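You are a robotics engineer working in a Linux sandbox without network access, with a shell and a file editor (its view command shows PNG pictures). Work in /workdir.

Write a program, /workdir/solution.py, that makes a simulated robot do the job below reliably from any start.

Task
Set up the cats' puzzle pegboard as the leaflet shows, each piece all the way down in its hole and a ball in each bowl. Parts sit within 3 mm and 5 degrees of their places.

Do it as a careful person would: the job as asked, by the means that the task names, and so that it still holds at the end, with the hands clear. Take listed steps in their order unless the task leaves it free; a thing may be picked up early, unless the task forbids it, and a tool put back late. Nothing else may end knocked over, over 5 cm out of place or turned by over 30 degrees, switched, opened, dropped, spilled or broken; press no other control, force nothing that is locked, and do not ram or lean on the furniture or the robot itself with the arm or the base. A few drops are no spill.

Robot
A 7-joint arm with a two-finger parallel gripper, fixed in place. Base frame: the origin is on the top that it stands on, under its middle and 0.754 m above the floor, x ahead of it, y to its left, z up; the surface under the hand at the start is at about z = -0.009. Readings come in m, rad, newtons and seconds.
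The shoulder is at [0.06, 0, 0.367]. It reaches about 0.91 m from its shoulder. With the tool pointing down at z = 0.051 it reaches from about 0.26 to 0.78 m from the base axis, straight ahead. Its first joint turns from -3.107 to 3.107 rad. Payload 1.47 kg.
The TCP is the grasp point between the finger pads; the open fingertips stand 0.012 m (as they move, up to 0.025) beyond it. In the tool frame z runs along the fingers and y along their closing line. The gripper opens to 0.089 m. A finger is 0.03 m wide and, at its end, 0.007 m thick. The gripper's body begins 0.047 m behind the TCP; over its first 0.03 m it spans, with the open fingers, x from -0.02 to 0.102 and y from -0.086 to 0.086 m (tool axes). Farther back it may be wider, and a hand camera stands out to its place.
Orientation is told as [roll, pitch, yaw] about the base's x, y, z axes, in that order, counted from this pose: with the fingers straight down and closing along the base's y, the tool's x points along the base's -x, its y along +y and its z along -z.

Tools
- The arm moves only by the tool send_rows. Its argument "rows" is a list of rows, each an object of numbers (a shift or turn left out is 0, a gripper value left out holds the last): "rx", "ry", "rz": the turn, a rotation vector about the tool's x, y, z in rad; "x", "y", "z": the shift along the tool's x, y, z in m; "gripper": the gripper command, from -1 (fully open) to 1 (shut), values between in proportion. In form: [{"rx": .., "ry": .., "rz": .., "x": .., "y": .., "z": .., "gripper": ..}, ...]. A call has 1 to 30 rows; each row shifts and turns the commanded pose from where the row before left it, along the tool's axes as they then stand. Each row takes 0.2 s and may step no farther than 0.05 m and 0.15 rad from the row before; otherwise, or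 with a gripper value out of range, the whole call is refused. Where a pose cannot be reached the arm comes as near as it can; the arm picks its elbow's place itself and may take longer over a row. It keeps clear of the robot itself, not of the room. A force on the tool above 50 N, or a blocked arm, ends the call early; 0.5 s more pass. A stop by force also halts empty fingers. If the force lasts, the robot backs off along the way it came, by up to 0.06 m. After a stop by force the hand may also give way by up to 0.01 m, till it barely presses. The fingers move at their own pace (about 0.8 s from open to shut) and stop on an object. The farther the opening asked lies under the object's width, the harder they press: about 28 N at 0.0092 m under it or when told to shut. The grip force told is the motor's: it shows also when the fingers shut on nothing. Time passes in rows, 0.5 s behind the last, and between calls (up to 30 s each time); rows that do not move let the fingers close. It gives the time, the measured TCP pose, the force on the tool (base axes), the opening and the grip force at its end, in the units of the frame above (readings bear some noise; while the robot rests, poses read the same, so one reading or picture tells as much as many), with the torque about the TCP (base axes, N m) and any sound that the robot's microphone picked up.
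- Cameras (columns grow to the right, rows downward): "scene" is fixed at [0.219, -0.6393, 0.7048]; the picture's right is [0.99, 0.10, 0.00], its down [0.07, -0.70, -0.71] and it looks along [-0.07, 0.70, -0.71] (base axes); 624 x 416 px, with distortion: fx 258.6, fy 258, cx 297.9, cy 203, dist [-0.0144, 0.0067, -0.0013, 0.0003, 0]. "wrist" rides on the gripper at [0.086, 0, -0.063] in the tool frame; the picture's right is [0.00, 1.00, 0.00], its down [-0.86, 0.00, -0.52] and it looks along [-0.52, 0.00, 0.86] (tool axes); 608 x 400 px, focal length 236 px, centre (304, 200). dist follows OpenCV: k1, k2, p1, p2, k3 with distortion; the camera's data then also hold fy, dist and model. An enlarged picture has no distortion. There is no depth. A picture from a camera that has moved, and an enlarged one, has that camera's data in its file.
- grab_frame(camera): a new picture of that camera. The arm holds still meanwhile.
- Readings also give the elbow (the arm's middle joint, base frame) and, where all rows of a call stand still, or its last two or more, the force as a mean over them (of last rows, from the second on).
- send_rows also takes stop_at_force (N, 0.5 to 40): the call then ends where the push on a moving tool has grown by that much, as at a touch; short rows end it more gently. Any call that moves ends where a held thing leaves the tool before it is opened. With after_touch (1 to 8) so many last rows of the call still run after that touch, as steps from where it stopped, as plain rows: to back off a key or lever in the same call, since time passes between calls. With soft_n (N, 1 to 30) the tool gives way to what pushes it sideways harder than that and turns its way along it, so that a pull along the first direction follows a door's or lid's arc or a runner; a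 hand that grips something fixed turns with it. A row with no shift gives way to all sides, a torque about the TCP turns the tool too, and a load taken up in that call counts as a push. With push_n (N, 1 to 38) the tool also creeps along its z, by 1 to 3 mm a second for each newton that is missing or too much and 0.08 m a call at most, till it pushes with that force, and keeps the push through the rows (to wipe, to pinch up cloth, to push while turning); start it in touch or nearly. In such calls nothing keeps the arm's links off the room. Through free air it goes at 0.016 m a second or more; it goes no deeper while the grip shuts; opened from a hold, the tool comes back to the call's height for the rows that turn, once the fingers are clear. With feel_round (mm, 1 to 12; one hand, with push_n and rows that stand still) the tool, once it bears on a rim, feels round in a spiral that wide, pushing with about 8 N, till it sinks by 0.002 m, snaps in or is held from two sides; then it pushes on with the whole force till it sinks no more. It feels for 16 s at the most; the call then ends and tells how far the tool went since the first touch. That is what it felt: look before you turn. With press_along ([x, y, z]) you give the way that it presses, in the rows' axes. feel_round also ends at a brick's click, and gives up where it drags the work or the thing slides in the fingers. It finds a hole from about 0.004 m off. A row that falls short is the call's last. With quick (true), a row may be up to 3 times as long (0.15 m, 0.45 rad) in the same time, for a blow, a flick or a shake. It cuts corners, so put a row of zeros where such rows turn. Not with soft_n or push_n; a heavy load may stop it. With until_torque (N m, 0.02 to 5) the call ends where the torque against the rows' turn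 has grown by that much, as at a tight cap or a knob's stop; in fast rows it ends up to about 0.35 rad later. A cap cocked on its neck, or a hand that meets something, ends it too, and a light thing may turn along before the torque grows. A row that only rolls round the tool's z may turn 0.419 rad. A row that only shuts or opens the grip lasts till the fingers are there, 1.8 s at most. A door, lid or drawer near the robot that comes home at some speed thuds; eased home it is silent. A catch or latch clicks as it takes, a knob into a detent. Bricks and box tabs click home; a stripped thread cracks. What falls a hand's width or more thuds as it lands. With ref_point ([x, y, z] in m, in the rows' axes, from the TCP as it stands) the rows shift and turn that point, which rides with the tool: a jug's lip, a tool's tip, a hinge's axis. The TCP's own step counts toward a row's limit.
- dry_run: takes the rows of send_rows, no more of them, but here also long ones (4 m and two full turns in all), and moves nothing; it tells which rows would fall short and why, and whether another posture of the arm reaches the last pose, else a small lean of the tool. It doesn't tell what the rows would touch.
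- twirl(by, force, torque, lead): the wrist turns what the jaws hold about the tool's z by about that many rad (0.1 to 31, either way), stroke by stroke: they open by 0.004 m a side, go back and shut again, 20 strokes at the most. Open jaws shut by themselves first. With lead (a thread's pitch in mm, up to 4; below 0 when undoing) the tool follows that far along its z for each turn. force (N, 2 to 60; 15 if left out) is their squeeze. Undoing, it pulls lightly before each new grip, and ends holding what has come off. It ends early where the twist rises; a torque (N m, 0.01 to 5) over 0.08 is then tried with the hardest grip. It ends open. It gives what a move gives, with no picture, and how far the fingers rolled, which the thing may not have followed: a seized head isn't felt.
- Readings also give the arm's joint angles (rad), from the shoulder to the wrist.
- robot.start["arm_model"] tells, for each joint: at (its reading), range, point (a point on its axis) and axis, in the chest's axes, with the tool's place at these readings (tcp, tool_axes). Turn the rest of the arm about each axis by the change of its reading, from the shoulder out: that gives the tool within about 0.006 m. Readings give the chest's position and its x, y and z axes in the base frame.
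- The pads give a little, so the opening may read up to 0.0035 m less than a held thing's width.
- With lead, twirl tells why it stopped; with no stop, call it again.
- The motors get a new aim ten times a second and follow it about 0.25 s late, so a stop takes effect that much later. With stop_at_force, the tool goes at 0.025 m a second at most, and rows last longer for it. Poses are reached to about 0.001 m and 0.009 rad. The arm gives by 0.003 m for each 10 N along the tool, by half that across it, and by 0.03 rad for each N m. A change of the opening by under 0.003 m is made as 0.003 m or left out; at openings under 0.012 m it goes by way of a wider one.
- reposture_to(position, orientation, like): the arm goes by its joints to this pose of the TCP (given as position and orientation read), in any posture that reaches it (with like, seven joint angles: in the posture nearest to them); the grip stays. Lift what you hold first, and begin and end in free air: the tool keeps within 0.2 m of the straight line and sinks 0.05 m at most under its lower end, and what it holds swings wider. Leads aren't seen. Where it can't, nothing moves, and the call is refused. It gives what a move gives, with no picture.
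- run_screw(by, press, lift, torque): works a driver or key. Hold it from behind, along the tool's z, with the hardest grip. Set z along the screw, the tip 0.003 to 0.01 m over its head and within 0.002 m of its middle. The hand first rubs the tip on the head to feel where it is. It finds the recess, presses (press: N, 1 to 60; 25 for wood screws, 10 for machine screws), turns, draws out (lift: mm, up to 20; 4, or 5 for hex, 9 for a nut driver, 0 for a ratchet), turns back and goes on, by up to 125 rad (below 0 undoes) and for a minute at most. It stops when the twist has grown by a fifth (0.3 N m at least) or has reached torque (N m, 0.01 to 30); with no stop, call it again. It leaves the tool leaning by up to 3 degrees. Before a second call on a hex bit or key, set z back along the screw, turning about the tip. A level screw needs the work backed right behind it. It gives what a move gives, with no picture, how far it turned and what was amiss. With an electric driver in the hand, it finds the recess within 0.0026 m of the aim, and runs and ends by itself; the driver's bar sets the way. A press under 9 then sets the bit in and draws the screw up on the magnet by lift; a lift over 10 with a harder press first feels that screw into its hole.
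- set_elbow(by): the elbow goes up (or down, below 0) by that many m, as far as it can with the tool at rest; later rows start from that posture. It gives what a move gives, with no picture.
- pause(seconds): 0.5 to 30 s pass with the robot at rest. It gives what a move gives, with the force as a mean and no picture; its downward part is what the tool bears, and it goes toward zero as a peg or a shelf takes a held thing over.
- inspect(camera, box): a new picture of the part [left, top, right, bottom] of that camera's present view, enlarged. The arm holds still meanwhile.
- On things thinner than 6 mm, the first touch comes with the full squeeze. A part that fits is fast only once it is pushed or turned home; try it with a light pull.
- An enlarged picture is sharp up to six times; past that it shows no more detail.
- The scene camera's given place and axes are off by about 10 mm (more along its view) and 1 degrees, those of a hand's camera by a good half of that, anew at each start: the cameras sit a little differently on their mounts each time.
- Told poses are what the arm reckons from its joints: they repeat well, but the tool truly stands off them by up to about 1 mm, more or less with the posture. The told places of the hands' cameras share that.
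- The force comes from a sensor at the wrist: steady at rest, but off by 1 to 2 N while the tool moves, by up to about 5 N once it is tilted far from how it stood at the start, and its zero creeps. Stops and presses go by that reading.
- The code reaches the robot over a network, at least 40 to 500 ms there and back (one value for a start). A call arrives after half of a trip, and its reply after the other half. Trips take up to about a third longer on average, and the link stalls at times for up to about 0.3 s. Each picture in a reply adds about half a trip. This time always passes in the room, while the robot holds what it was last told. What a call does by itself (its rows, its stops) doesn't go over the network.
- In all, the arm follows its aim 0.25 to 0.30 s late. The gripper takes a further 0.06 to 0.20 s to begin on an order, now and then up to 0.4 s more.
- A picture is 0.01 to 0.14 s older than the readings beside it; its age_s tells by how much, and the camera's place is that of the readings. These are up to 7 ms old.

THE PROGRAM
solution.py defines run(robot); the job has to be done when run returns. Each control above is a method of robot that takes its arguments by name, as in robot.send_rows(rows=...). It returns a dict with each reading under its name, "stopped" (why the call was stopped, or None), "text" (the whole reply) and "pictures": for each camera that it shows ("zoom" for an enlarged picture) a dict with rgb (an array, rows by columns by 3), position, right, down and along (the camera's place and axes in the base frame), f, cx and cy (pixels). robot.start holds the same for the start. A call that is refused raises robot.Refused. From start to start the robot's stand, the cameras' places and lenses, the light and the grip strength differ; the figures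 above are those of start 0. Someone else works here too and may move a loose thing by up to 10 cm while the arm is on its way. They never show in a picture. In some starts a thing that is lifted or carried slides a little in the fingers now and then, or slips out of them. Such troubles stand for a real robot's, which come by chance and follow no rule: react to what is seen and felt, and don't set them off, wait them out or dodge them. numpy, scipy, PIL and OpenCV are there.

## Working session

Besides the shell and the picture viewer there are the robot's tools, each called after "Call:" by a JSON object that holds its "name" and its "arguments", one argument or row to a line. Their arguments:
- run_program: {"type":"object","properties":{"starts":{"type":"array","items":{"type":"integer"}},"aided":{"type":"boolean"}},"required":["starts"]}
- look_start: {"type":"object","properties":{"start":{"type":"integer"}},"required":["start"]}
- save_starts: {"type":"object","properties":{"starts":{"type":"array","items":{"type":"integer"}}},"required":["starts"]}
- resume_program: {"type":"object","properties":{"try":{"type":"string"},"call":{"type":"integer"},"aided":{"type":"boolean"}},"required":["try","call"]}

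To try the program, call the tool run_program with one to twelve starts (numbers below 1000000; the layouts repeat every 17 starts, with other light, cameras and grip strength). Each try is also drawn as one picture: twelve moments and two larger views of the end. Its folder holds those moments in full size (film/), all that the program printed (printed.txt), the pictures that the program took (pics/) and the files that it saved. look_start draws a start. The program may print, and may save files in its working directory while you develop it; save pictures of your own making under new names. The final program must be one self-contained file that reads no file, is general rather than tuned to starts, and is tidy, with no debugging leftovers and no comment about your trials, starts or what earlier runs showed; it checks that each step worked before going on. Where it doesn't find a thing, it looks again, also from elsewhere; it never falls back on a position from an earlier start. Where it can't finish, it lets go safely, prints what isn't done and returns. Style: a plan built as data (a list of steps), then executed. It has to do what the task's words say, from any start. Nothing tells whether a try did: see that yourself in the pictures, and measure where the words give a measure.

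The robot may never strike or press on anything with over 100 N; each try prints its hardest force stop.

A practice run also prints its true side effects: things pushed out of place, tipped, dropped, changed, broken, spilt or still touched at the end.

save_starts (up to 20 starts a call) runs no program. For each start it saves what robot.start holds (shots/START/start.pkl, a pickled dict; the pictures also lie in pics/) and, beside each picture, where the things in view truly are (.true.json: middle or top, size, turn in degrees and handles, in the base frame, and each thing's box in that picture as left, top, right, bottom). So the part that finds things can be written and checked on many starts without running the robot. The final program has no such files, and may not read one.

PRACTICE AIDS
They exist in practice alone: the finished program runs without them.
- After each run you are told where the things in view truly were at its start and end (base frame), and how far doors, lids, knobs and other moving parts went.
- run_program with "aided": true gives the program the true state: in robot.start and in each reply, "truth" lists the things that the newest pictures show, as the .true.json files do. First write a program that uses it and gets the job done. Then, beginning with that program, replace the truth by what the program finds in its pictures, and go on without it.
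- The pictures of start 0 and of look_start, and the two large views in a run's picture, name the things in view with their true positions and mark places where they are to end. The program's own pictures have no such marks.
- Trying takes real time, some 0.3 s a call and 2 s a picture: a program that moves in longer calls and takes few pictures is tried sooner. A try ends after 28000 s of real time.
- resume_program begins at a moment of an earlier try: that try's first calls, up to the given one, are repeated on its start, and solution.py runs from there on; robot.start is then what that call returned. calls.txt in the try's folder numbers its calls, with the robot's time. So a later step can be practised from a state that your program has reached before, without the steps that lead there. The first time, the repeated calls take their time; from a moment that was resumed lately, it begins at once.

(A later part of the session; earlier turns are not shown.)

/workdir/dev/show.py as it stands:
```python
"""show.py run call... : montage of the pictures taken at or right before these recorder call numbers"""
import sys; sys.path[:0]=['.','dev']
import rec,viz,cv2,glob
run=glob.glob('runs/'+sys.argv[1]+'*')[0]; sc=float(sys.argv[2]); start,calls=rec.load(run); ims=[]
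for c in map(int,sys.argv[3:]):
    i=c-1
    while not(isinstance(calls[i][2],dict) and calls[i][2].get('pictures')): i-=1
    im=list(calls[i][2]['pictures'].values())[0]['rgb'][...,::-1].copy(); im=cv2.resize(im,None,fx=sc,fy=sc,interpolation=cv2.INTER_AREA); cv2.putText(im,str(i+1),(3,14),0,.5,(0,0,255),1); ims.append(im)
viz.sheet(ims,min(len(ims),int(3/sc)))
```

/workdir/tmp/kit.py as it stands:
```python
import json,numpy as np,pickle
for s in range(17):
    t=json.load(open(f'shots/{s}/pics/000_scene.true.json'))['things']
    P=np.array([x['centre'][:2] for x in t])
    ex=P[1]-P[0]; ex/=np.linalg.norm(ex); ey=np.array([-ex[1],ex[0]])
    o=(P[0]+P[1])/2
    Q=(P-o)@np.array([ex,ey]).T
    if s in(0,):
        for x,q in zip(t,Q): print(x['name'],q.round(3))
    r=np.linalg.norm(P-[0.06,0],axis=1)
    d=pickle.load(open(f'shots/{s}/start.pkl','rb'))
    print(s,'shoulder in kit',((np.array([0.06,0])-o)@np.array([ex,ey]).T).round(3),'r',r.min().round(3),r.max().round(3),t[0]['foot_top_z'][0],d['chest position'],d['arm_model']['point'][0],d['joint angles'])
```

```bash
cd /workdir && cat src/20_arm.py && cat dev/e11.py && cat dev/tl.py
```

```text
# ---------------------------------------------------------------- moving the arm

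LADEN_PACE = 0.025, 0.11


class Setback(Exception):
    """Something did not go as planned; the message says what."""


def grip_command(gap):
    return float(np.clip(1 - 2 * gap / FULL_OPENING, -1, 1))


class Arm:
    """Moves the tool through poses and keeps track of the pose that is commanded."""

    def __init__(self, robot):
        self.robot = robot
        self.reading = robot.start
        self.goal = self.pose

    @property
    def pose(self):
        rotation = Rotation.from_euler("xyz", self.reading["orientation"]).as_matrix()
        return frame(self.reading["position"], rotation @ POINTING_DOWN)

    @property
    def gap(self):
        return min(max(self.reading["finger_gap"], 0.0), FULL_OPENING)

    @property
    def hand(self):
        return hand_points(round(self.gap / MM))

    @property
    def force(self):
        return np.array(self.reading.get("mean force", self.reading["wrist_force"]))

    @property
    def is_wound_up(self):
        """Whether the shoulder's joints have drifted far against each other."""
        return abs(self.reading["joint angles"][2]) > 1.4

    def rows(self, poses, step, swing):
        """Rows that lead straight from pose to pose, each with the pose at its end."""
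        rows, here = [], self.goal
        for pose in poses:
            shift, twist = pose[:3, 3] - here[:3, 3], turn_vector(here[:3, :3].T @ pose[:3, :3])
            count = int(max(norm(shift) / step, norm(twist) / swing)) + 1
            for _ in range(count):
                change = np.r_[here[:3, :3].T @ shift, twist] / count
                here = nudged(here, change)
                rows.append((dict(zip(("x", "y", "z", "rx", "ry", "rz"), change.tolist())), here))
        return rows

    def can_follow(self, poses, gap=None):
        rows = [row for row, _ in self.rows(poses, 1.0, 1.0)]
        if len(rows) > 30:
            return self.can_follow(poses[::-2][::-1], gap)
        if gap is not None:
            rows[0]["gripper"] = grip_command(gap)
        try:
            text = self.robot.dry_run(rows=rows)["text"]
            if "fall short" in text: dbg("dry", len(rows), text)  #DBG
            return "fall short" not in text
        except self.robot.Refused as e:
            dbg("dry refused", e)  #DBG
            return False

    def follow(self, poses, step=0.04, swing=0.14, **options):
        """Goes through the poses; tells whether the last one was reached without a stop."""
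        rows = self.rows(poses, step, swing)
        for first in range(0, len(rows), 30):
            batch = rows[first:first + 30]
            self.reading = self.robot.send_rows(rows=[row for row, _ in batch], **options)
            self.goal = batch[-1][1]
            distance, angle = apart(self.goal, self.pose)
            if self.reading["stopped"] or distance > 0.002 or angle > 0.02:
                self.goal = self.pose
            if self.reading["stopped"] or distance > 0.005 or angle > 0.04:
                if "as much as" not in str(self.reading["stopped"]): dbg("short", round(distance * 1000, 1), round(angle, 3), self.reading["stopped"])  #DBG
                if "robot's body" in self.reading["text"]:
                    self.edge_out()
                return False
        return True

    def edge_out(self):
        """Moves a little away from the robot's body, close to which the arm will go no other way."""
        outward = shifted(self.goal, 0.004 * outward_of(self.goal))
        self.reading = self.robot.send_rows(rows=[row for row, _ in self.rows([outward], 0.002, 0.1)], stop_at_force=8)
        self.goal = self.pose

    def settle(self, pose, point=(0, 0, 0)):
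        """Trims the command until a point of the tool stands about where this pose puts it."""
        for _ in range(3):
            miss = apply(pose, point) - apply(self.pose, point)
            twist = turn_vector(pose[:3, :3] @ self.pose[:3, :3].T)
            twist *= norm(twist) > 0.011
            if norm(miss * (1, 1, 0.5)) < 0.0008 and not twist.any():
                break
            rotation = turn(0.8 * twist) @ self.goal[:3, :3]
            self.follow([frame(apply(self.goal, point) + 0.8 * miss - rotation @ point, rotation)], 0.005, stop_at_force=6)

    def bear_down(self, rows, **options):
        self.reading = self.robot.send_rows(rows=rows, press_along=(self.goal[:3, :3].T @ -Z).tolist(), **options)
        self.goal = self.pose

    def feel_down(self):
        """Bears down lightly and feels round in a small spiral until the tool sinks."""
        self.bear_down([{"x": 0.0}] * 3, push_n=8, feel_round=2)

    def turn_in(self, pose):
        """Bears down lightly while the tool turns slowly to a pose."""
        self.bear_down([row for row, _ in self.rows([pose], 0.003, 0.016)][:30], push_n=6)

    def stir(self):
        """Circles a little lower down, which unlike feeling cannot run the fingers' ends into the board."""
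        lower = shifted(self.goal, -0.002 * Z)
        self.follow([shifted(lower, 0.0009 * turn(k * np.pi / 3 * Z) @ X) for k in range(12)] + [lower])

    def grip(self, gap):
        self.reading = self.robot.send_rows(rows=[{"gripper": grip_command(gap)}] + [{"x": 0.0}] * 3)

    def open_to(self, gap):
        if abs(self.gap - gap) > 0.0015:
            self.grip(gap)

    def raise_elbow(self):
        try:
            self.reading = self.robot.set_elbow(by=0.2)
        except self.robot.Refused:
            return
        self.goal = self.pose

    def unwind(self, pose):
        """Goes by the joints to a pose in free air, with the elbow up and the wrist untwisted."""
        like = [float(bearing_of(pose[:3, 3])), -0.4, 0.0, 2.5, 0.0, 1.0, float(posture(pose)[2])]
        orientation = Rotation.from_matrix(pose[:3, :3] @ POINTING_DOWN).as_euler("xyz")
        try:
            self.reading = self.robot.reposture_to(position=pose[:3, 3].tolist(), orientation=orientation.tolist(), like=like)
        except self.robot.Refused as e:
            dbg("unwind refused", e)  #DBG
            return False
        arrived = apart(pose, self.pose)[0] < 0.005
        self.goal = pose if arrived else self.pose
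        return arrived




def run(robot):
    job = Job(robot)
    job.prepare()
    rng = np.random.default_rng(int(robot.start["pictures"]["wrist"]["rgb"].sum()) + SEED)
    doomed = {kind: int(rng.integers(job.lookout.stock[kind])) for kind, p in zip(KINDS, ODDS) if rng.random() < p}
    count, travel, arm = Counter(), job.lookout.travel, job.lookout.arm

    def clumsy(pose, load=()):
        if load:
            kind = load[0].kind
            count[kind] += 1
            if doomed.get(kind) == count[kind] - 1:
                points = np.vstack([arm.hand, apply(inverse(arm.pose) @ load[0].pose, kind.points)])
                rows = [row for row, _ in arm.rows(next(routes(job.world, arm.goal, pose, points, load)), *LADEN_PACE)]
                k = min(int(rng.integers(len(rows))), 26)
                rows[k]["gripper"] = grip_command(arm.gap + 0.012)
                gap = arm.gap
                robot.send_rows(rows=rows[:k + 3])
                arm.reading = robot.send_rows(rows=[{"x": 0.0}] * 4)
                arm.goal = arm.pose
                arm.grip(gap - 0.012)
                dbg("DROPPED", kind.name, k, len(rows))
                return False
        return travel(pose, load)

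    job.lookout.travel = clumsy
    for step in build_plan(job.places):
        job.due += step.places
        for place in step.places:
            job.fill(place)
            if not job.occupant(place):
                print("FAILED", place)
        job.lookout.review()
    print("unfilled", list(map(str, job.unfilled(job.places))))


SEED, ODDS = 1, (0.5, 0.6, 0.6, 0.6, 0.6, 0.6, 0.6)
"""tl.py run from to : log lines merged with changes of the truth"""
import sys,glob,pickle,re,numpy as np
run=glob.glob('runs/'+sys.argv[1])[0]; a,b=(int(sys.argv[2]),int(sys.argv[3])) if len(sys.argv)>3 else (0,9999)
start,calls=pickle.load(open(run+'/rec.pkl','rb'))
ev=[]; last={}
for i,r in enumerate([start]+[c[2] for c in calls]):
    if isinstance(r,dict) and r.get('pictures') and r.get('truth'):
        for t in r['truth']:
            c=np.array(t['centre']); L=last.setdefault(t['name'],[])
            d=[np.linalg.norm(c-o) for o in L]
            if not d or min(d)>0.0015:
                if i: ev.append((i,0,f"   T {t['name']} {c.round(4).tolist()} yaw {t.get('yaw')} tilt {t.get('tilt')}"))
                L.append(c)
prev=None
for l in open(run+'/log.txt'):
    m=re.match(r'\[(\d+)\]',l)
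    if m: prev=int(m[1])
    if 'out of reach, approached as far as the arm can: row 1\'' in l: continue
    ev.append((prev,1,l.rstrip()[:190]))
for i,_,l in sorted(ev,key=lambda e:e[:2]):
    if a<=i<=b: print(l)
```

```bash
cd /workdir && ls runs/021_start2 && grep -vE "calibrate|dry|refused|any" runs/021_start2/log.txt | cut -c1-200 | awk '{print}' | sed -n 1,90p
```

```text
calls.txt
film
film.png
log.txt
pics
printed.txt
rec.pkl
solution.py
[10] leaflet 16 473.304
[37] transfer arched tunnel cost [0.75 0.07 0.37] pick [-0.75  0.33  0.07  0.41  0.33 -0.89] drop [ 0.14  0.14  0.07 -0.51  0.11  1.36]
[42] measure arched tunnel 0.98 [-0.1 -0.7 -0. ] 0.001 h -1.0 | err [-0.2 -1.   0.1] tilt 0/0
[44] gripped 0.04 0.04 28.2 [-0.18  0.3   0.27] [-0.2  0.4  0.6]
[50] sight [-2.2  0.  -0.5] [-0.2  0.6  0.1] 0.96 | err [ 0.4 -1.  -0.3] tilt 1/0
[52]    at [-0.3 -0.9  9.6  0. ] [ 0.2 -1.1 -1.2]
[53] >> 104.0 ["out of reach, approached as far as the arm can: row 3 (row 3: the arm would meet the robot's body; short by 0.", 'the tool went since the first touch: [-0.003, 0.0002, -0.0016]', 'stop
[55] sight [0.5 0.2 1.3] [ 0.4 -0.1 -0.4] 0.97 | err [ 0.5 -1.1  0.2] tilt 2/0
[55]    at [ 0.1 -2.2  0.2  0. ] [-0.32 -1.66  7.  ]
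[59] measure arched tunnel 0.99 [-2.2 -0.2  0. ] 0.009 h -0.3 | err [ 0.7 -0.6  0.1] tilt 0/0
[59] rests [ 0.  -0.8  0.2] board [-2.2  0.6 -0.2]
[60] transfer wavy rib cost [0.29 0.01 0.  ] pick [0.82 0.5  0.05 0.   0.   0.76] drop [0.91 0.25 0.05 0.   0.   0.66]
[65] measure wavy rib 0.96 [ 0.7 -0.2 -0. ] 0.002 h 0.2 | err [-0.1  0.4 -0.1] tilt 0/0
[67] gripped 0.0184 0.0181 27.5 [-0.09  0.24  0.23] [-0.3  0.1 -0.7]
[71] DROPPED wavy rib 21 22
[71] setback it is not in the fingers
[71] forget wavy rib [0.214 0.192 0.053]
[73] PRINT The wavy rib: it is not in the fingers.
[79] board moved [-2.7  1.   0. ] 0.001
[83] found wavy rib True | err [ 0.6 -0.5  0.2] tilt 89/90
[189] PRINT FAILED wavy rib at column 2, row 1
[236] transfer wavy rib cost [0.29 0.02 0.  ] pick [-0.59  0.37  0.05  0.    0.   -0.98] drop [ 0.43  0.26  0.05  0.    0.   -0.43]
[241] measure wavy rib 0.94 [ 0.1 -0.2 -0. ] 0.001 h 0.0 | err [-0.2 -0.8 -0.1] tilt 0/0
[243] gripped 0.0184 0.0181 27.8 [0.7  0.64 0.4 ] [ 0.2  0.1 -0.6]
[248] sight [-0.1 -0.5 -0.4] [0.1 0.2 1.3] 0.94 | err [ 0.3 -0.6 -0.5] tilt 0/0
[251]    at [ 0.  -0.1  0.2  0. ] [ 0.3 -0.1  1. ]
[251]    at [ 0.  -0.1  0.2  0. ] [ 0.3 -0.1  1. ]
[255] measure wavy rib 0.96 [ 0.1 -0.5  0. ] 0.006 h -0.4 | err [ 0.4  0.2 -0.1] tilt 0/0
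[255] rests [-0.  -0.1  0.1] board [ 0.2 -0.4 -0.1]
[260] transfer tall cone cost [0.35 0.06 0.  ] pick [-0.98  0.3   0.05  0.    0.    0.  ] drop [0.07 0.3  0.05 0.   0.   0.  ]
[265] measure tall cone 1.0 [ 0.5 -0.4 -0. ] 0.0 h -0.7 | err [ 0.5 -0.4  0.1] tilt 0/0
[267] gripped 0.0216 0.022 27.3 [-0.12 -0.05  0.2 ] [ 0.2 -0.5  0.3]
[272] sight [-1.1  0.1 -0.6] [-0.1  0.  -0. ] 0.97 | err [-0.4  0.5 -0.1] tilt 0/0
[274]    at [-0.4 -0.3 -0.2  0. ] [-0.5  0.1  0.5]
[274]    at [-0.4 -0.3 -0.2  0. ] [-0.5  0.1  0.5]
[278] measure tall cone 1.0 [ 0.9 -0.7  0. ] 0.0 h -1.0 | err [ 0.5 -0.2  0.1] tilt 0/0
[278] rests [ 0.5 -0.3  0.2] board [ 0.3 -0.4 -0.2]
[279] transfer tall cone cost [0.35 0.07 0.  ] pick [-0.84  0.26  0.05  0.    0.   -0.52] drop [-0.06  0.26  0.05  0.    0.    0.  ]
[284] measure tall cone 1.0 [ 0.2 -0.8 -0. ] 0.0 h -0.5 | err [ 0.4 -0.8  0.1] tilt 0/0
[286] gripped 0.0221 0.022 28.1 [-0.17 -0.05  0.6 ] [ 0.4  0.4 -1. ]
[291] sight [-1.1 -0.1 -0.7] [ 0.3 -0.1 -0. ] 0.99 | err [-0.1 -0.1  0.1] tilt 1/1
[293]    at [-0.6 -0.3 -0.4  0. ] [0.1 0.2 0.3]
[293]    at [-0.6 -0.3 -0.4  0. ] [0.1 0.2 0.3]
[297] measure tall cone 1.0 [ 0.4 -0.8  0. ] 0.0 h -1.0 | err [ 0.5 -0.4  0.1] tilt 0/0
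[297] rests [ 0.1 -0.4  0.2] board [ 0.3 -0.4 -0.2]
[298] transfer tall cone cost [0.35 0.07 0.  ] pick [-0.64  0.22  0.05  0.    0.   -0.52] drop [-0.19  0.3   0.05  0.    0.    0.  ]
[303] measure tall cone 1.0 [ 0.2 -0.5 -0. ] 0.0 h -1.2 | err [ 0.7 -0.9  0.1] tilt 0/0
[306] gripped 0.0221 0.022 27.7 [-0.03  0.24  0.4 ] [-0.   0.3 -0.2]
[311] sight [-1.1  0.1 -1.1] [ 0.2 -0.1 -0. ] 0.98 | err [ 0.1  0.5 -0.9] tilt 1/1
[314]    at [ 0.3 -0.7 10.9  0. ] [-0.3 -0.1  0. ]
[315] >> 384.6 ['the tool went since the first touch: [-0.0011, 0.0009, -0.0111]', 'stopped in row 3: it sank and bears again, or is held from two sides; the commanded pose is now the measured o']
[317] sight [0.9 0.  0.3] [-0.  -0.4 -0. ] 0.99 | err [-0.1  0.4 -0.2] tilt 0/0
[317] holes 4
[317]    at [ 0.3  0.2 -0.1  0. ] [-1.98  0.48  6.57]
[321] measure tall cone 1.0 [ 0.8 -0.4  0. ] 0.0 h -0.8 | err [0.1 0.4 0.1] tilt 0/0
[321] rests [0.6 0.1 0.2] board [ 0.2 -0.4 -0.2]
[322] transfer short cone cost [0.35 0.07 0.01] pick [-1.17  0.27  0.05  0.    0.    0.  ] drop [0.24 0.27 0.05 0.   0.   1.31]
[327] measure short cone 1.0 [ 0.2 -0.7 -0. ] 0.0 h 0.7 | err [ 0.5 -1.3  0.1] tilt 0/0
[329] gripped 0.0221 0.022 27.7 [-0.23  0.22  0.24] [-0.3  0.1 -0.4]
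[335] sight [-0.5  0.2 -0.3] [-0.   0.4  0. ] 0.97 | err [-0.1  0.4 -0.1] tilt 0/0
[338]    at [ 0.6  0.2 11.4  0. ] [-0.4  0.   0.7]
[339] >> 425.7 ['the tool went since the first touch: [-0.0006, -0.0007, -0.0109]', 'stopped in row 3: it sank and bears again, or is held from two sides; the commanded pose is now the measured o']
[341] sight [-0.1 -0.3 -0.4] [ 0.1 -0.3  0. ] 0.98 | err [ 0.8  0.4 -0. ] tilt 0/0
[341]    at [-0.2 -0.3 -0.   0. ] [-1.67  0.27  6.57]
[345] measure short cone 1.0 [ 0.1 -0.   0. ] 0.0 h -0.6 | err [0.6 1.1 0.1] tilt 0/0
[345] rests [-0.3 -0.1 -0.1] board [0.4 0.1 0.1]
[346] transfer short cone cost [0.35 0.07 0.  ] pick [-1.04  0.22  0.05  0.    0.   -0.52] drop [ 0.13  0.22  0.05  0.    0.   -1.05]
[351] measure short cone 1.0 [-0.4 -0.1 -0. ] 0.0 h 1.1 | err [0.2 0.1 0.1] tilt 0/0
[353] gripped 0.0221 0.022 27.7 [-0.14  0.4   0.49] [-0.2 -0.2 -0.6]
[358] sight [-0.4 -0.  -0.7] [-0.3  0.3 -0. ] 0.99 | err [-0.5  0.  -0.3] tilt 0/0
[361]    at [ 0.1  0.8 -0.   0. ] [-0.3  0.3 -0.2]
[361]    at [ 0.1  0.8 -0.   0. ] [-0.3  0.3 -0.2]
[365] measure short cone 0.98 [ 0.2 -0.4  0. ] 0.0 h -0.2 | err [ 0.1 -0.4  0.1] tilt 0/0
[365] rests [-0.2  0.1 -0.1] board [ 0.4 -0.4  0.1]
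[366] transfer short cone cost [0.35 0.39 0.  ] pick [-0.84  0.17  0.05  0.    0.    0.79] drop [-0.24  0.22  0.05  0.    0.    1.05]
[371] measure short cone 1.0 [ 0.4  0.1 -0. ] 0.0 h 0.8 | err [ 1.1 -0.   0.1] tilt 0/0
[374] gripped 0.0221 0.022 28.2 [-0.47 -0.03  0.21] [-0.2  0.4  0.2]
[379] sight [-0.3  0.  -0.2] [-0.   0.5 -0. ] 0.99 | err [0.1 0.4 0. ] tilt 1/0
[383]    at [ 0.4  0.2 11.   0. ] [-0.2  0.1  0.1]
[384] >> 495.2 ['the tool went since the first touch: [-0.0006, -0.0002, -0.0108]', 'stopped in row 3: it sank and bears again, or is held from two sides; the commanded pose is now the measured o']
[386] sight [-0.2 -0.2 -0.3] [-0.  -0.2 -0. ] 1.0 | err [ 0.2 -0.5 -0.2] tilt 0/0
[386]    at [ 0.3 -0.3 -0.   0. ] [-1.62 -0.29  5.79]
[390] measure short cone 0.98 [ 0.8 -0.6  0. ] 0.0 h -0.1 | err [ 0.2 -0.4  0.1] tilt 0/0
[390] rests [ 0.3  0.1 -0.1] board [ 0.5 -0.7  0.1]
[395] transfer toadstool peg cost [0.   0.   0.01] pick [1.01 0.37 0.06 0.   0.   0.  ] drop [0.57 0.27 0.06 0.   0.   0.79]
[400] measure toadstool peg 0.97 [-0.4 -0.8 -3. ] 0.0 h -3.0 | err [ 0.2 -0.1 -3. ] tilt 0/0
[402] gripped 0.0396 0.04 27.7 [-0.46 -0.05  0.84] [ 0.2 -0.3 -0.2]
[407] sight [0.8 0.3 2.4] [ 0.1  0.2 -0. ] 0.85 | err [-0.   0.8 -0.1] tilt 0/0
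[409]    at [ 0.1  0.2 -0.1  0. ] [-0.4  0.   0.2]
[409]    at [ 0.1  0.2 -0.1  0. ] [-0.4  0.   0.2]
```

```bash
cd /workdir && python dev/tl.py 021_start2 60 240 | cut -c1-220 | awk 'NR<40' ; echo ...; python dev/tl.py 021_start2 60 240 | grep -c refused; tail -5 runs/021_start2/log.txt | cut -c1-200
```

```text
[60] transfer wavy rib cost [0.29 0.01 0.  ] pick [0.82 0.5  0.05 0.   0.   0.76] drop [0.91 0.25 0.05 0.   0.   0.66]
[65] measure wavy rib 0.96 [ 0.7 -0.2 -0. ] 0.002 h 0.2 | err [-0.1  0.4 -0.1] tilt 0/0
[67] gripped 0.0184 0.0181 27.5 [-0.09  0.24  0.23] [-0.3  0.1 -0.7]
[71] DROPPED wavy rib 21 22
[71] setback it is not in the fingers
[71] forget wavy rib [0.214 0.192 0.053]
[73] PRINT The wavy rib: it is not in the fingers.
   T wavy rib [0.191, 0.195, 0.031] yaw -94.0 tilt 90
[79] board moved [-2.7  1.   0. ] 0.001
[83] any wavy rib [(0.92, 0.01), (0.91, 0.01), (0.69, -0.23), (0.69, -0.23), (0.53, 0.39)]
[83] found wavy rib True | err [ 0.6 -0.5  0.2] tilt 89/90
[84] dry 26 would fall short: row 11 (row 11: the arm would meet the robot's body; short by 0.018 m and 0.0 rad; another posture of the arm reaches the last pose)
[84] refused False False [ 1.04  0.25  0.05 -0.34  0.7  -2.68] [ 0.729  0.427  0.078 -0.549  0.562  0.774]
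[85] dry 20 would fall short: row 20 (row 20: the arm would meet the robot's body; short by 0.022 m and 0.0 rad; no clear posture reaches the last pose from here; it does with the tool turne
[86] dry 28 would fall short: row 11, 12, 13 (row 11: the arm would meet the robot's body; short by 0.057 m and 0.0 rad; another posture of the arm reaches the last pose)
[86] refused False False [ 1.03  0.25  0.05 -0.22  0.47  0.47] [ 0.731  0.428  0.073 -0.731  0.75  -2.369]
[87] dry 21 would fall short: row 21 (row 21: the arm would meet the robot's body; short by 0.055 m and 0.0 rad; no clear posture reaches the last pose from here)
[88] dry 28 would fall short: row 12, 13 (row 12: the arm would meet the robot's body; short by 0.017 m and 0.0 rad; another posture of the arm reaches the last pose)
[88] refused False False [ 1.04  0.25  0.05 -0.46  0.93 -2.67] [ 0.725  0.425  0.076 -0.368  0.373  0.778]
[90] dry 28 would fall short: row 12, 13 (row 12: the arm would meet the robot's body; short by 0.011 m and 0.0 rad; another posture of the arm reaches the last pose)
[90] refused False False [ 1.05  0.26  0.05 -0.45  0.94 -2.68] [ 0.878  0.373  0.082 -0.306  0.425  0.625]
[94] dry 28 would fall short: row 13, 14 (row 13: the arm would meet the robot's body; short by 0.019 m and 0.0 rad; another posture of the arm reaches the last pose)
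[94] refused False False [ 1.04  0.25  0.05 -0.34  0.7  -2.68] [ 0.729  0.427  0.078 -0.549  0.562  0.774]
[95] dry 24 would fall short: row 24 (row 24: the arm would meet the robot's body; short by 0.022 m and 0.0 rad; no clear posture reaches the last pose from here; it does with the tool turne
[96] dry 25 would fall short: row 8, 9, 10 (row 8: the arm would meet the robot's body; short by 0.057 m and 0.0 rad; another posture of the arm reaches the last pose)
[96] refused False False [ 1.03  0.25  0.05 -0.22  0.47  0.47] [ 0.731  0.428  0.073 -0.731  0.75  -2.369]
[97] dry 15 would fall short: row 15 (row 15: the arm would meet the robot's body; short by 0.055 m and 0.0 rad; no clear posture reaches the last pose from here)
[98] dry 30 would fall short: row 14, 15 (row 14: the arm would meet the robot's body; short by 0.017 m and 0.0 rad; another posture of the arm reaches the last pose)
[98] refused False False [ 1.04  0.25  0.05 -0.46  0.93 -2.67] [ 0.725  0.425  0.076 -0.368  0.373  0.778]
[100] dry 30 would fall short: row 14, 15 (row 14: the arm would meet the robot's body; short by 0.011 m and 0.0 rad; another posture of the arm reaches the last pose)
[100] refused False False [ 1.05  0.26  0.05 -0.45  0.94 -2.68] [ 0.878  0.373  0.082 -0.306  0.425  0.625]
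[102] dry 30 would fall short: row 14, 15, 16, 17, 18, 19, 20 (row 14: the arm would meet the robot's body; short by 0.017 m and 0.0 rad; another posture of the arm reaches the last pose)
[102] refused False False [ 1.04  0.25  0.05 -0.46  0.93 -2.67] [ 1.074  0.333  0.076 -0.218  0.476  0.429]
[104] dry 30 would fall short: row 14, 15, 16, 17 (row 14: the arm would meet the robot's body; short by 0.017 m and 0.0 rad; another posture of the arm reaches the last pose)
[104] refused False False [ 1.04  0.25  0.05 -0.46  0.93 -2.67] [ 0.97   0.351  0.076 -0.266  0.451  0.533]
[106] dry 22 would fall short: row 13, 14, 15, 16 (row 13: the arm would meet the robot's body; short by 0.066 m and 0.0 rad; another posture of the arm reaches the last pose)
[106] refused False False [1.   0.23 0.05 0.01 0.   0.5 ] [0.586 0.268 0.05  0.013 0.007 0.916]
[107] dry 13 would fall short: row 13 (row 13: the arm would meet the robot's body; short by 0.066 m and 0.0 rad; no clear posture reaches the last pose from here)
[108] dry 22 would fall short: row 13, 14, 15 (row 13: the arm would meet the robot's body; short by 0.064 m and 0.0 rad; another posture of the arm reaches the last pose)
...
70
[537] sight [0.1 0.5 0.2] [0. 0. 0.] 1.0 | err [0.4 0.4 0.2] tilt 0/0
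[543] measure rattle ball 1.0 [0.5 0.5 0.5] 0.0 h 4.6 | err [ 0.3 -0.2  0.6] tilt 0/50
[543] rests [0.4 0.6 0.5] board [ 0.2 -0.1 -0. ]
[547] PRINT unfilled ['wavy rib at column 2, row 1']
[547] real 1121 cpu 97
```

```bash
cd /workdir && python dev/show.py 021_start2 1 79 83 && cat dev/kit.py && cat dev/simdrop.py
```

```text
def kit(S):
    return [(S.RIB,.28,.1),(S.RIB,-.28,.1),(S.TUNNEL,.28,.035)]+[(S.TALL_CONE,x,-.037) for x in(.22,.28,.34)]+[(S.SHORT_CONE,x,-.1) for x in(.22,.28,.34)]+[(S.BOWL,-.228,.03),(S.BOWL,-.304,-.015),(S.BOWL,-.38,.03),(S.TOADSTOOL,-.225,-.045)]+[(S.BALL,x,-.105) for x in(-.255,-.317,-.379)]
def leaflet(S,board): return board@S.frame((.1261,.2543,.039),S.turn(1.0675*S.X))
import json,glob,numpy as np
def board(S,n):
    T=[t for f in glob.glob(f'/workdir/shots/{n}/**/*.true.json',recursive=True) for t in (lambda j:j if isinstance(j,list) else j['things'])(json.load(open(f)))]
    T=list({str(t['centre']):t for t in T}.values()); A=[];B=[]
    for k in S.KINDS:
        m=[x+1j*y for kk,x,y in kit(S) if kk is k]; o=[t for t in T if t['name']==k.name]
        if len(m)==len(o): A.append(np.mean(m)); B.append(np.mean([t['centre'][0]+1j*t['centre'][1] for t in o]))
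    z=[t['foot_top_z'][0] for t in T if 'cone' in t['name'] or 'bowl' in t['name']][0]
    A=np.array(A);B=np.array(B); a=np.angle(np.sum((B-B.mean())*np.conj(A-A.mean()))); c=B.mean()-A.mean()*np.exp(1j*a)
    return S.frame((c.real,c.imag,z+.016),S.turn(a*S.Z))
def places(S):
    L=[(S.TUNNEL,6,0,0),(S.RIB,1,0,0),(S.RIB,3,2,1),(S.TALL_CONE,5,4,0),(S.TALL_CONE,6,3,0),(S.TALL_CONE,7,4,0),(S.SHORT_CONE,4,3,0),(S.SHORT_CONE,5,2,0),(S.SHORT_CONE,7,2,0),(S.TOADSTOOL,2,2,0)]+[(k,c,r,0) for k in (S.BOWL,S.BALL) for c,r in ((0,2),(0,4),(2,4))]
    return [S.Place(k,S.frame(S.HOLES[c*5+r]+((S.BALL_IN_BOWL if k is S.BALL else 0)-.012)*S.Z,S.turn(y*np.pi/2*S.Z))) for k,c,r,y in L]
def world(S,n):
    b=board(S,n); w=S.World(b,leaflet(S,b))
    for k,x,y in kit(S):
        p=S.Piece(k,b@S.frame((x,y,-.016 if k is not S.BALL else 0.0005))); w.pieces.append(p)
        w.collars+=[S.Piece(S.COLLAR,p.pose@S.frame(u*S.X)) for u in k.pegs]
    return w
"""simdrop.py seed count kind-indices... : random falls, solved by the planner alone"""
import os; os.environ['OPENBLAS_NUM_THREADS']='1'
import sys,time,itertools; sys.path[:0]=['.','dev']
import solution as S, kit, numpy as np
from simplan import first
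tilt=lambda p:round(float(np.degrees(np.arccos(np.clip(p[2,2],-1,1)))))
def case(seed,ks):
    rng=np.random.default_rng(seed); n=int(rng.integers(17)); w=kit.world(S,n); P=kit.places(S)
    i=rng.choice([i for i,p in enumerate(P) if S.KINDS.index(p.kind) in ks]); loose=list(w.pieces)
    for pl in P[:i]:
        p=[p for p in loose if p.kind is pl.kind][0]; loose.remove(p); p.pose=w.board@pl.pose
    kind=P[i].kind; piece=[p for p in loose if p.kind is kind][0]; a=piece.pose[:3,3].copy(); b=(w.board@P[i].pose)[:3,3]
    while True:
        rest=kind.rests[rng.integers({0:2,1:2,2:1,3:2,4:4,5:2,6:1}[S.KINDS.index(kind)])] if kind.pegs else S.frame(.015*S.Z)
        spot=a+rng.random()*(b-a)+rng.normal(size=3)*.035; spot[2]=w.ground_under(spot)
        pose=S.frame(spot,S.turn(rng.random()*7*S.Z))@rest; pose[:2,3]+=spot[:2]-S.apply(pose,kind.middle)[:2]
        pts=S.apply(pose,kind.points)
        if w.without(piece).clearance(pts)>0 and w.height_over_ground(pts)>-.001: break
    piece.pose=pose
    return n,w,piece,P[:i]+[p for p in P[i:] if p.kind is kind]
class H:
    def choose(s,kind,moves): return first(s.w,kind,moves,S.from_polar(0,.35,.25))[0]
if __name__=='__main__':
  for seed in eval(sys.argv[1]):
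    n,w,piece,due=case(seed,list(map(int,sys.argv[2:]))); kind=piece.kind
    job=S.Job.__new__(S.Job); job.handler=job.lookout=H(); job.handler.w=job.handler.world=w; job.due=due
    out=f'{seed} L{n} {kind.name} t{tilt(piece.pose)} at {(S.apply(S.inverse(w.board),piece.middle)[:2]*1e3).round()}:'
    for place in job.unfilled(due)+due:
      for _ in range(9):
        if job.occupant(place) or 'NONE' in out: break
        t=time.time(); tr=next(filter(None,job.transfers(place)),None)
        if tr is None: out+=f' NONE({time.time()-t:.0f}s)'; break
        tr.piece.pose=tr.seat
        what='seat' if job.occupant(place) else 'aside-'+tr.piece.kind.name[:3] if tr.piece is not piece else f'stop{tilt(tr.seat)}'
        if tr.cost>1.5 or what!='seat': out+=f' {what}({tr.cost:.1f},{180-tilt(tr.pick.tool)}/{180-tilt(tr.drop.tool)},{time.time()-t:.0f}s)'
    print('FAIL' if job.unfilled(due) else 'OK  ',out,flush=True)
```

View /workdir/tmp/m.png

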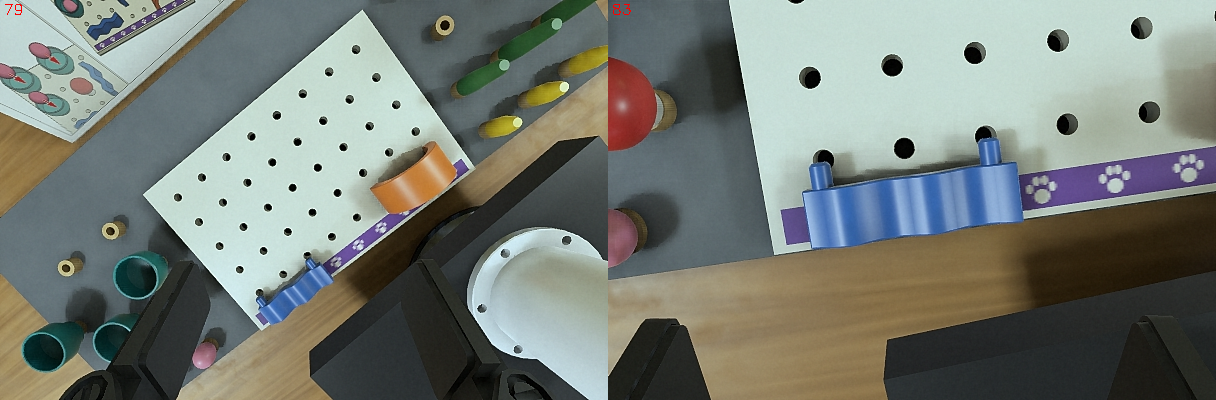

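```bash
cd /workdir && cat src/10_models.py | sed -n 1,351p
```

```text
"""Sets up the cats' puzzle pegboard as its leaflet shows.

The hand camera is calibrated on the board's holes and then reads the leaflet's plan view.
That gives a list of steps, each a set of places to fill. Every piece is found by its colour
and outline, measured again in the fingers, eased into its hole by touch and checked by sight.
Poses are 4 x 4 matrices in the base frame; lengths are in metres.
"""
import itertools
from collections import Counter
from dataclasses import dataclass, field, replace
from functools import cached_property, lru_cache

import cv2
import numpy as np
from scipy.ndimage import map_coordinates
from scipy.optimize import least_squares
from scipy.spatial import ConvexHull
from scipy.spatial.transform import Rotation

# ---------------------------------------------------------------- geometry

MM = 0.001
X, Y, Z = np.eye(3)
norm = np.linalg.norm


def turn(vector):
    return cv2.Rodrigues(np.array(vector, float))[0]


def turn_vector(rotation):
    return Rotation.from_matrix(rotation).as_rotvec()


def turn_between(a, b):
    """The smallest turn, as a vector, that takes the unit vector a to the unit vector b."""
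    axis = np.cross(a, b)
    if norm(axis) < 1e-9:
        return np.zeros(3) if a @ b > 0 else np.pi * unit(np.cross(a, a + X + 2 * Y))
    return unit(axis) * np.arctan2(norm(axis), a @ b)


def unit(vector):
    return vector / max(norm(vector), 1e-12)


def wrap(angle):
    return (angle + np.pi) % (2 * np.pi) - np.pi


def frame(position=(0, 0, 0), rotation=np.eye(3)):
    pose = np.eye(4)
    pose[:3, :3], pose[:3, 3] = rotation, position
    return pose


def inverse(pose):
    return frame(-pose[:3, :3].T @ pose[:3, 3], pose[:3, :3].T)


def apply(pose, points):
    return (pose[:3, :3] @ np.transpose(points)).T + pose[:3, 3]


def shifted(pose, shift):
    return frame(pose[:3, 3] + shift, pose[:3, :3])


def nudged(pose, change):
    """The pose shifted and turned along its own axes by six numbers."""
    return pose @ frame(change[:3], turn(change[3:6]))


def apart(a, b):
    """Distance and angle between two poses."""
    return norm(a[:3, 3] - b[:3, 3]), norm(turn_vector(a[:3, :3].T @ b[:3, :3]))


def box(xs, ys, zs):
    return np.array(list(itertools.product(xs, ys, zs)), float)


def box_distance(points, low, high):
    beyond = np.maximum(np.asarray(low) - points, points - np.asarray(high))
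    return norm(np.maximum(beyond, 0), axis=-1) + np.minimum(beyond.max(axis=-1), 0)


def lathe(profile, x=0.0, sides=32):
    """Corners of a round convex part, from (radius, height) pairs in millimetres."""
    angles = np.arange(sides) * 2 * np.pi / sides
    return MM * np.array([(x + r * np.cos(a), r * np.sin(a), z) for r, z in profile for a in angles])


def faces(corners):
    """The planes that bound a convex part, as outward normal and offset."""
    return np.unique(ConvexHull(corners).equations.round(5), axis=0)


def pierced(planes, start, ends):
    """Which of the lines from one start to these ends pass through a convex part."""
    a, b = planes[:, :3] @ start + planes[:, 3], ends @ planes[:, :3].T + planes[:, 3]
    crossing = a / np.where(a == b, 1e-12, a - b)
    return np.where(a >= b, crossing, 0).max(axis=1, initial=0) < np.where(a < b, crossing, 1).min(axis=1, initial=1)


def surface_points(corners, spacing):
    """Points spread over the surface of a convex part."""
    points = [corners]
    for a, b, c in corners[ConvexHull(corners).simplices]:
        n = int(max(norm(b - a), norm(c - a), norm(c - b)) / spacing) + 1
        i, j = np.nonzero(np.add.outer(np.arange(n + 1), np.arange(n + 1)) <= n)
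        points.append(a + np.outer(i / n, b - a) + np.outer(j / n, c - a))
    points = np.vstack(points)
    points = points[np.argsort(-norm(points - corners.mean(axis=0), axis=1))]
    return points[np.unique(np.round(points / spacing), axis=0, return_index=True)[1]]


# ---------------------------------------------------------------- the kit

PITCH = 0.04
COLUMNS, ROWS = 8, 5
# The board's frame lies on its top, amid the holes, with y pointing away from the paw stripe.
HOLES = PITCH * box(np.arange(COLUMNS) - 3.5, np.arange(ROWS) - 2, [0])
BOARD_LOW, BOARD_HIGH = np.array([-0.17, -0.124, -0.016]), np.array([0.17, 0.11, 0.0])
MAT_LOW, MAT_HIGH = np.array([-0.41, -0.13, -0.024]), np.array([0.41, 0.21, -0.016])
STRIPE_Y = -0.111
ROUGH_LEVEL = 0.018
PEG_LENGTH = 0.012
BALL_RADIUS, BALL_IN_BOWL = 0.015, 0.031
PEG = [(4, 0), (5, 1), (5, 12)]
# The leaflet's frame is that of the board in its plan view.
PRINT_SCALE = 0.399
LEAFLET_LOW, LEAFLET_HIGH = (-0.345, -0.08, -0.3), (0.093, 0.243, 0.006)


@dataclass(frozen=True)
class Colour:
    """A range of hue (degrees) and saturation, in a picture that is balanced on the cream board.

    Where the colour is deeper than wood, its range of hue lies higher by the drift.
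    """
    hue: float
    tolerance: float
    palest: float
    deepest: float = 1.1
    drift: float = 0.0


CREAM = np.array([1.0, 0.97, 0.895])
ORANGE, YELLOW, RED = Colour(20, 6.5, 0.42, drift=5.5), Colour(49, 11.5, 0.52), Colour(3, 10, 0.5)
GREEN, TEAL, BLUE = Colour(106, 32, 0.24), Colour(170, 28, 0.22), Colour(220, 20, 0.18)
PURPLE, PINK = Colour(275, 25, 0.25), Colour(348, 21, 0.15, 0.56)


class Kind:
    """A sort of piece, made of convex parts. Its frame has z up and lies level with the peg's foot.

    The waist is the straight band that the fingers take: its width, lowest and highest level.
    The creases are its sharp edges, as lines through points.
    """

    def __init__(self, name, colour, painted, pegs=(0.0,), waist=None, unpainted=(), creases=()):
        self.name, self.colour, self.pegs, self.waist, self.creases = name, colour, pegs, waist, creases
        self.is_long = len(pegs) > 1
        self.painted = list(painted)
        self.parts = self.painted + list(unpainted)
        self.corners = np.vstack(self.parts)
        self.low, self.high = self.corners.min(axis=0), self.corners.max(axis=0)
        self.middle = (self.low + self.high) / 2
        self.size = norm(self.corners - self.middle, axis=1).max()
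        self.planes = [faces(part) for part in self.parts]

    @cached_property
    def points(self):
        points = np.vstack([surface_points(part, 0.005) for part in self.parts])
        return points[np.unique(np.round(points / 0.004), axis=0, return_index=True)[1]]

    @cached_property
    def core(self):
        """Points well inside the painted parts."""
        return np.vstack([0.7 * surface_points(part, 0.008) + 0.3 * part.mean(axis=0) for part in self.painted])

    @cached_property
    def rests(self):
        """The different poses in which the piece can lie on level ground."""
        volumes = [ConvexHull(part).volume for part in self.parts]
        weight = np.average([part.mean(axis=0) for part in self.parts], axis=0, weights=volumes)
        hull, rests = faces(self.corners), []
        for plane in hull[np.argsort(-hull @ np.r_[weight, 1])]:
            down = plane[:3]
            stable = (hull @ np.r_[weight - (plane @ np.r_[weight, 1]) * down, 1]).max() < 0.0003
            if stable and all(abs(down[2] + rest[2, 2]) > 0.15 for rest in rests):
                rests.append(frame(-plane[3] * Z, turn(turn_between(unit(down), -Z))))
        return rests

    def distance(self, points):
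        """Least distance from points in the piece's frame to the piece; exact only close by."""
        rough = box_distance(points, self.low, self.high)
        near = points[rough < 0.012]
        if not len(near):
            return rough.min(initial=1.0)
        return min((near @ planes[:, :3].T + planes[:, 3]).max(axis=1).min() for planes in self.planes)


def long_kind(name, colour, sections):
    """A piece on two pegs, given by its four-cornered cross-sections in millimetres."""
    sections = MM * np.array(sections)
    parts = [np.vstack(pair) for pair in zip(sections, sections[1:])] + [lathe(PEG, x, 16) for x in (-40, 40)]
    creases = [*sections.transpose(1, 0, 2), *sections[[0, -1]][:, [0, 1, 3, 2, 0]]]
    return Kind(name, colour, parts, pegs=(-PITCH, PITCH), creases=creases)


def rib_wave(x):
    return 0.004 * np.sin(2 * np.pi * x / PITCH)


def ring(radius, height):
    return lathe([(radius, height)] * 2)[:33]


TUNNEL = long_kind("arched tunnel", ORANGE, [
    [(a * np.cos(t), y, 12 + b * np.sin(t)) for a, b in ((46, 48), (34, 43)) for y in (-20, 20)]
    for t in np.linspace(0, np.pi, 17)])
RIB = long_kind("wavy rib", BLUE, [
    box([0.994 * x], rib_wave(x * MM) / MM + np.array([-5.8, 5.8]), (12, 39.6)) for x in range(-50, 51, 5)])
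TALL_CONE, SHORT_CONE = (
    Kind(name, colour, [lathe([(10.9, 12), (10.9, 28), (7.55, top - 4), (5, top)]), lathe(PEG)],
         waist=(0.022, 0.012, 0.029), creases=[ring(5, top)])
    for name, colour, top in (("tall cone", GREEN, 68), ("short cone", YELLOW, 44)))
TOADSTOOL = Kind("toadstool peg", RED, [lathe([(20, 38), (20, 50), (15, 56), (6, 60)])],
                 waist=(0.040, 0.038, 0.050), unpainted=[lathe([(10, 12), (10, 38)]), lathe(PEG)])
BOWL = Kind("paw bowl", TEAL, [lathe([(18, 15.5), (27, 30.5), (27, 45.4), (26.5, 46)]), lathe([(18, 12), (18, 15.5)]), lathe(PEG)],
            waist=(0.054, 0.030, 0.046), creases=[ring(24, 45.5)])
BALL = Kind("rattle ball", PINK, [lathe([(15 * np.sin(t), 15 * np.cos(t)) for t in np.linspace(0.1, np.pi - 0.1, 15)])],
            pegs=())
KINDS = (TUNNEL, RIB, TALL_CONE, SHORT_CONE, TOADSTOOL, BOWL, BALL)
COLLAR = Kind("collar", None, [lathe([(11, 0), (11, 12)], sides=16)])
BOARD = Kind("pegboard", None, [box(*zip(BOARD_LOW, BOARD_HIGH))])


@dataclass(eq=False)
class Piece:
    kind: Kind
    pose: np.ndarray
    failures: int = 0

    @property
    def middle(self):
        return apply(self.pose, self.kind.middle)

    @property
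    def is_upright(self):
        return self.pose[2, 2] > 0.998

    def holds(self, point):
        return self.kind is BOWL and norm(apply(self.pose, BALL_IN_BOWL * Z) - point) < BALL_RADIUS


# ---------------------------------------------------------------- the robot's build

SHOULDER = np.array([0.06, 0.0, 0.367])
UPPER_ARM, FOREARM, WRIST_TO_TCP = np.array([0.0525, 0.293]), np.array([-0.0775, 0.3425]), (0.076, 0.2468)
PLATE_LOW, PLATE_HIGH = (-0.16, -0.127, 0.07), (0.137, 0.127, 0.102)
POINTING_DOWN = np.diag([-1.0, 1.0, -1.0])
CAMERA_OUTWARD = np.diag([1.0, -1.0, -1.0])
CAMERA_MOUNT = frame((0.087, 0.0, -0.063), turn(-0.543 * Y) @ turn(np.pi / 2 * Z))
FULL_OPENING = 0.0888
PAD_HALF_WIDTH, PAD_LENGTH = 0.015, 0.036


def bearing_of(point):
    return np.arctan2(point[1], point[0] - SHOULDER[0])


def outward_of(pose):
    return turn(bearing_of(pose[:3, 3]) * Z) @ X


def fingertip(gap):
    """How far the fingertips stand beyond the TCP at this opening."""
    return np.sqrt(0.055 ** 2 - (gap / 2 - 0.009) ** 2) - 0.030


def finger_parts(gap):
    """Convex parts of both fingers in the tool frame; the two pads come first."""
    h, t = gap / 2, fingertip(gap)
    swing = np.arcsin((h - 0.009) / 0.055) + 0.466
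    knuckle = (0.035 + 0.058 * np.sin(swing), -0.091 + 0.058 * np.cos(swing))
    outlines = [
        (0.0155, [(h, t), (h + 0.007, t), (h + 0.007, t - 0.042), (h, t - 0.042)]),
        (0.010, [(h + 0.007, t - 0.008), (h + 0.013, t - 0.008), (h + 0.013, t - 0.042), (h + 0.007, t - 0.042)]),
        (0.015, [(h + 0.004, t - 0.042), (h + 0.017, t - 0.039), (h + 0.034, t - 0.057), (0.035, -0.06), (0.016, -0.06)]),
        (0.008, [(h + 0.026, t - 0.054), knuckle, (0.05, -0.1), (0.035, -0.06)])]
    return [np.array([(x, side * y, z) for x in (-half, half) for y, z in outline])
            for half, outline in outlines for side in (-1, 1)]


@lru_cache(maxsize=None)
def finger_faces(gap_mm):
    return [faces(part) for part in finger_parts(gap_mm * MM)]


@lru_cache(maxsize=None)
def housing_points():
    body = np.vstack([box((-x, x), (-y, y), [z]) for x, y, z in
                      ((0.02, 0.048, -0.047), (0.027, 0.053, -0.06), (0.038, 0.052, -0.15))])
    camera = apply(CAMERA_MOUNT, box((-0.018, 0.018), (-0.017, 0.017), (-0.028, 0.004)))
    bracket = np.vstack([box([x], (-0.007, 0.007), (z - 0.008, z + 0.008)) for x, z in ((0.03, -0.125), (0.09, -0.08))])
    parts = [body, bracket, box((-0.056, -0.03), (-0.016, 0.016), (-0.125, -0.078)),
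             lathe([(42, -150), (46, -280)], sides=16)]
    return np.vstack([surface_points(part, 0.012) for part in parts] + [surface_points(camera, 0.007)])


@lru_cache(maxsize=None)
def hand_points(gap_mm, pads=True):
    """Surface points of the whole hand in the tool frame."""
    fingers = finger_parts(gap_mm * MM)[0 if pads else 2:]
    return np.vstack([surface_points(part, 0.006) for part in fingers] + [housing_points()])


def posture(tool):
    """The arm's easiest way to hold this tool pose as (strain, wrist centre, last joint), or None."""
    last = np.linspace(-2.9, 2.9, 117)
    cos, sin = np.cos(last)[:, None], np.sin(last)[:, None]
    x, y, z, tcp = tool[:3].T
    bend_axis = -sin * x - cos * y
    wrist = tcp + WRIST_TO_TCP[0] * (sin * y - cos * x) - WRIST_TO_TCP[1] * z
    span = norm(wrist - SHOULDER, axis=1)
    ahead = (wrist - SHOULDER) / span[:, None]
    a, b = norm(UPPER_ARM), norm(FOREARM)
    droop = np.arccos(np.clip((span ** 2 + b * b - a * a) / (2 * span * b), -1, 1)) - np.arctan2(*FOREARM)
    along = np.sum(ahead * bend_axis, axis=1)
    across = bend_axis - along[:, None] * ahead
    length = np.maximum(norm(across, axis=1), 1e-9)
    across /= length[:, None]
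    share = -along / np.tan(droop) / length
    below = share[:, None] * across + np.sqrt(np.maximum(1 - share ** 2, 0))[:, None] * np.cross(across, ahead)
    level = np.cross(Z, ahead)
    swivel = np.arccos(np.clip(np.sum(np.cross(ahead, below) * level, axis=1) / norm(level, axis=1), -1, 1))
    forearm = np.cos(droop)[:, None] * ahead + np.sin(droop)[:, None] * below
    bend = np.arctan2(np.sum(np.cross(forearm, z) * bend_axis, axis=1), forearm @ z)
    possible = ((span > 0.142) & (span < a + b - 0.001) & (abs(share) < 1) & (swivel < 0.9)
                & (bend > -1.45) & (bend < 2.6) & (norm((wrist - SHOULDER)[:, :2], axis=1) > 0.11))
    if not possible.any():
        return None
    strain = (0.5 * swivel ** 2 + 15 * np.maximum(span - 0.625, 0) + 15 * np.maximum(0.17 - span, 0)
              + 0.5 * np.maximum(abs(last) - 2.0, 0) + 0.02 * abs(last))
    best = np.argmin(np.where(possible, strain, np.inf))
    return strain[best], wrist[best], last[best]
```

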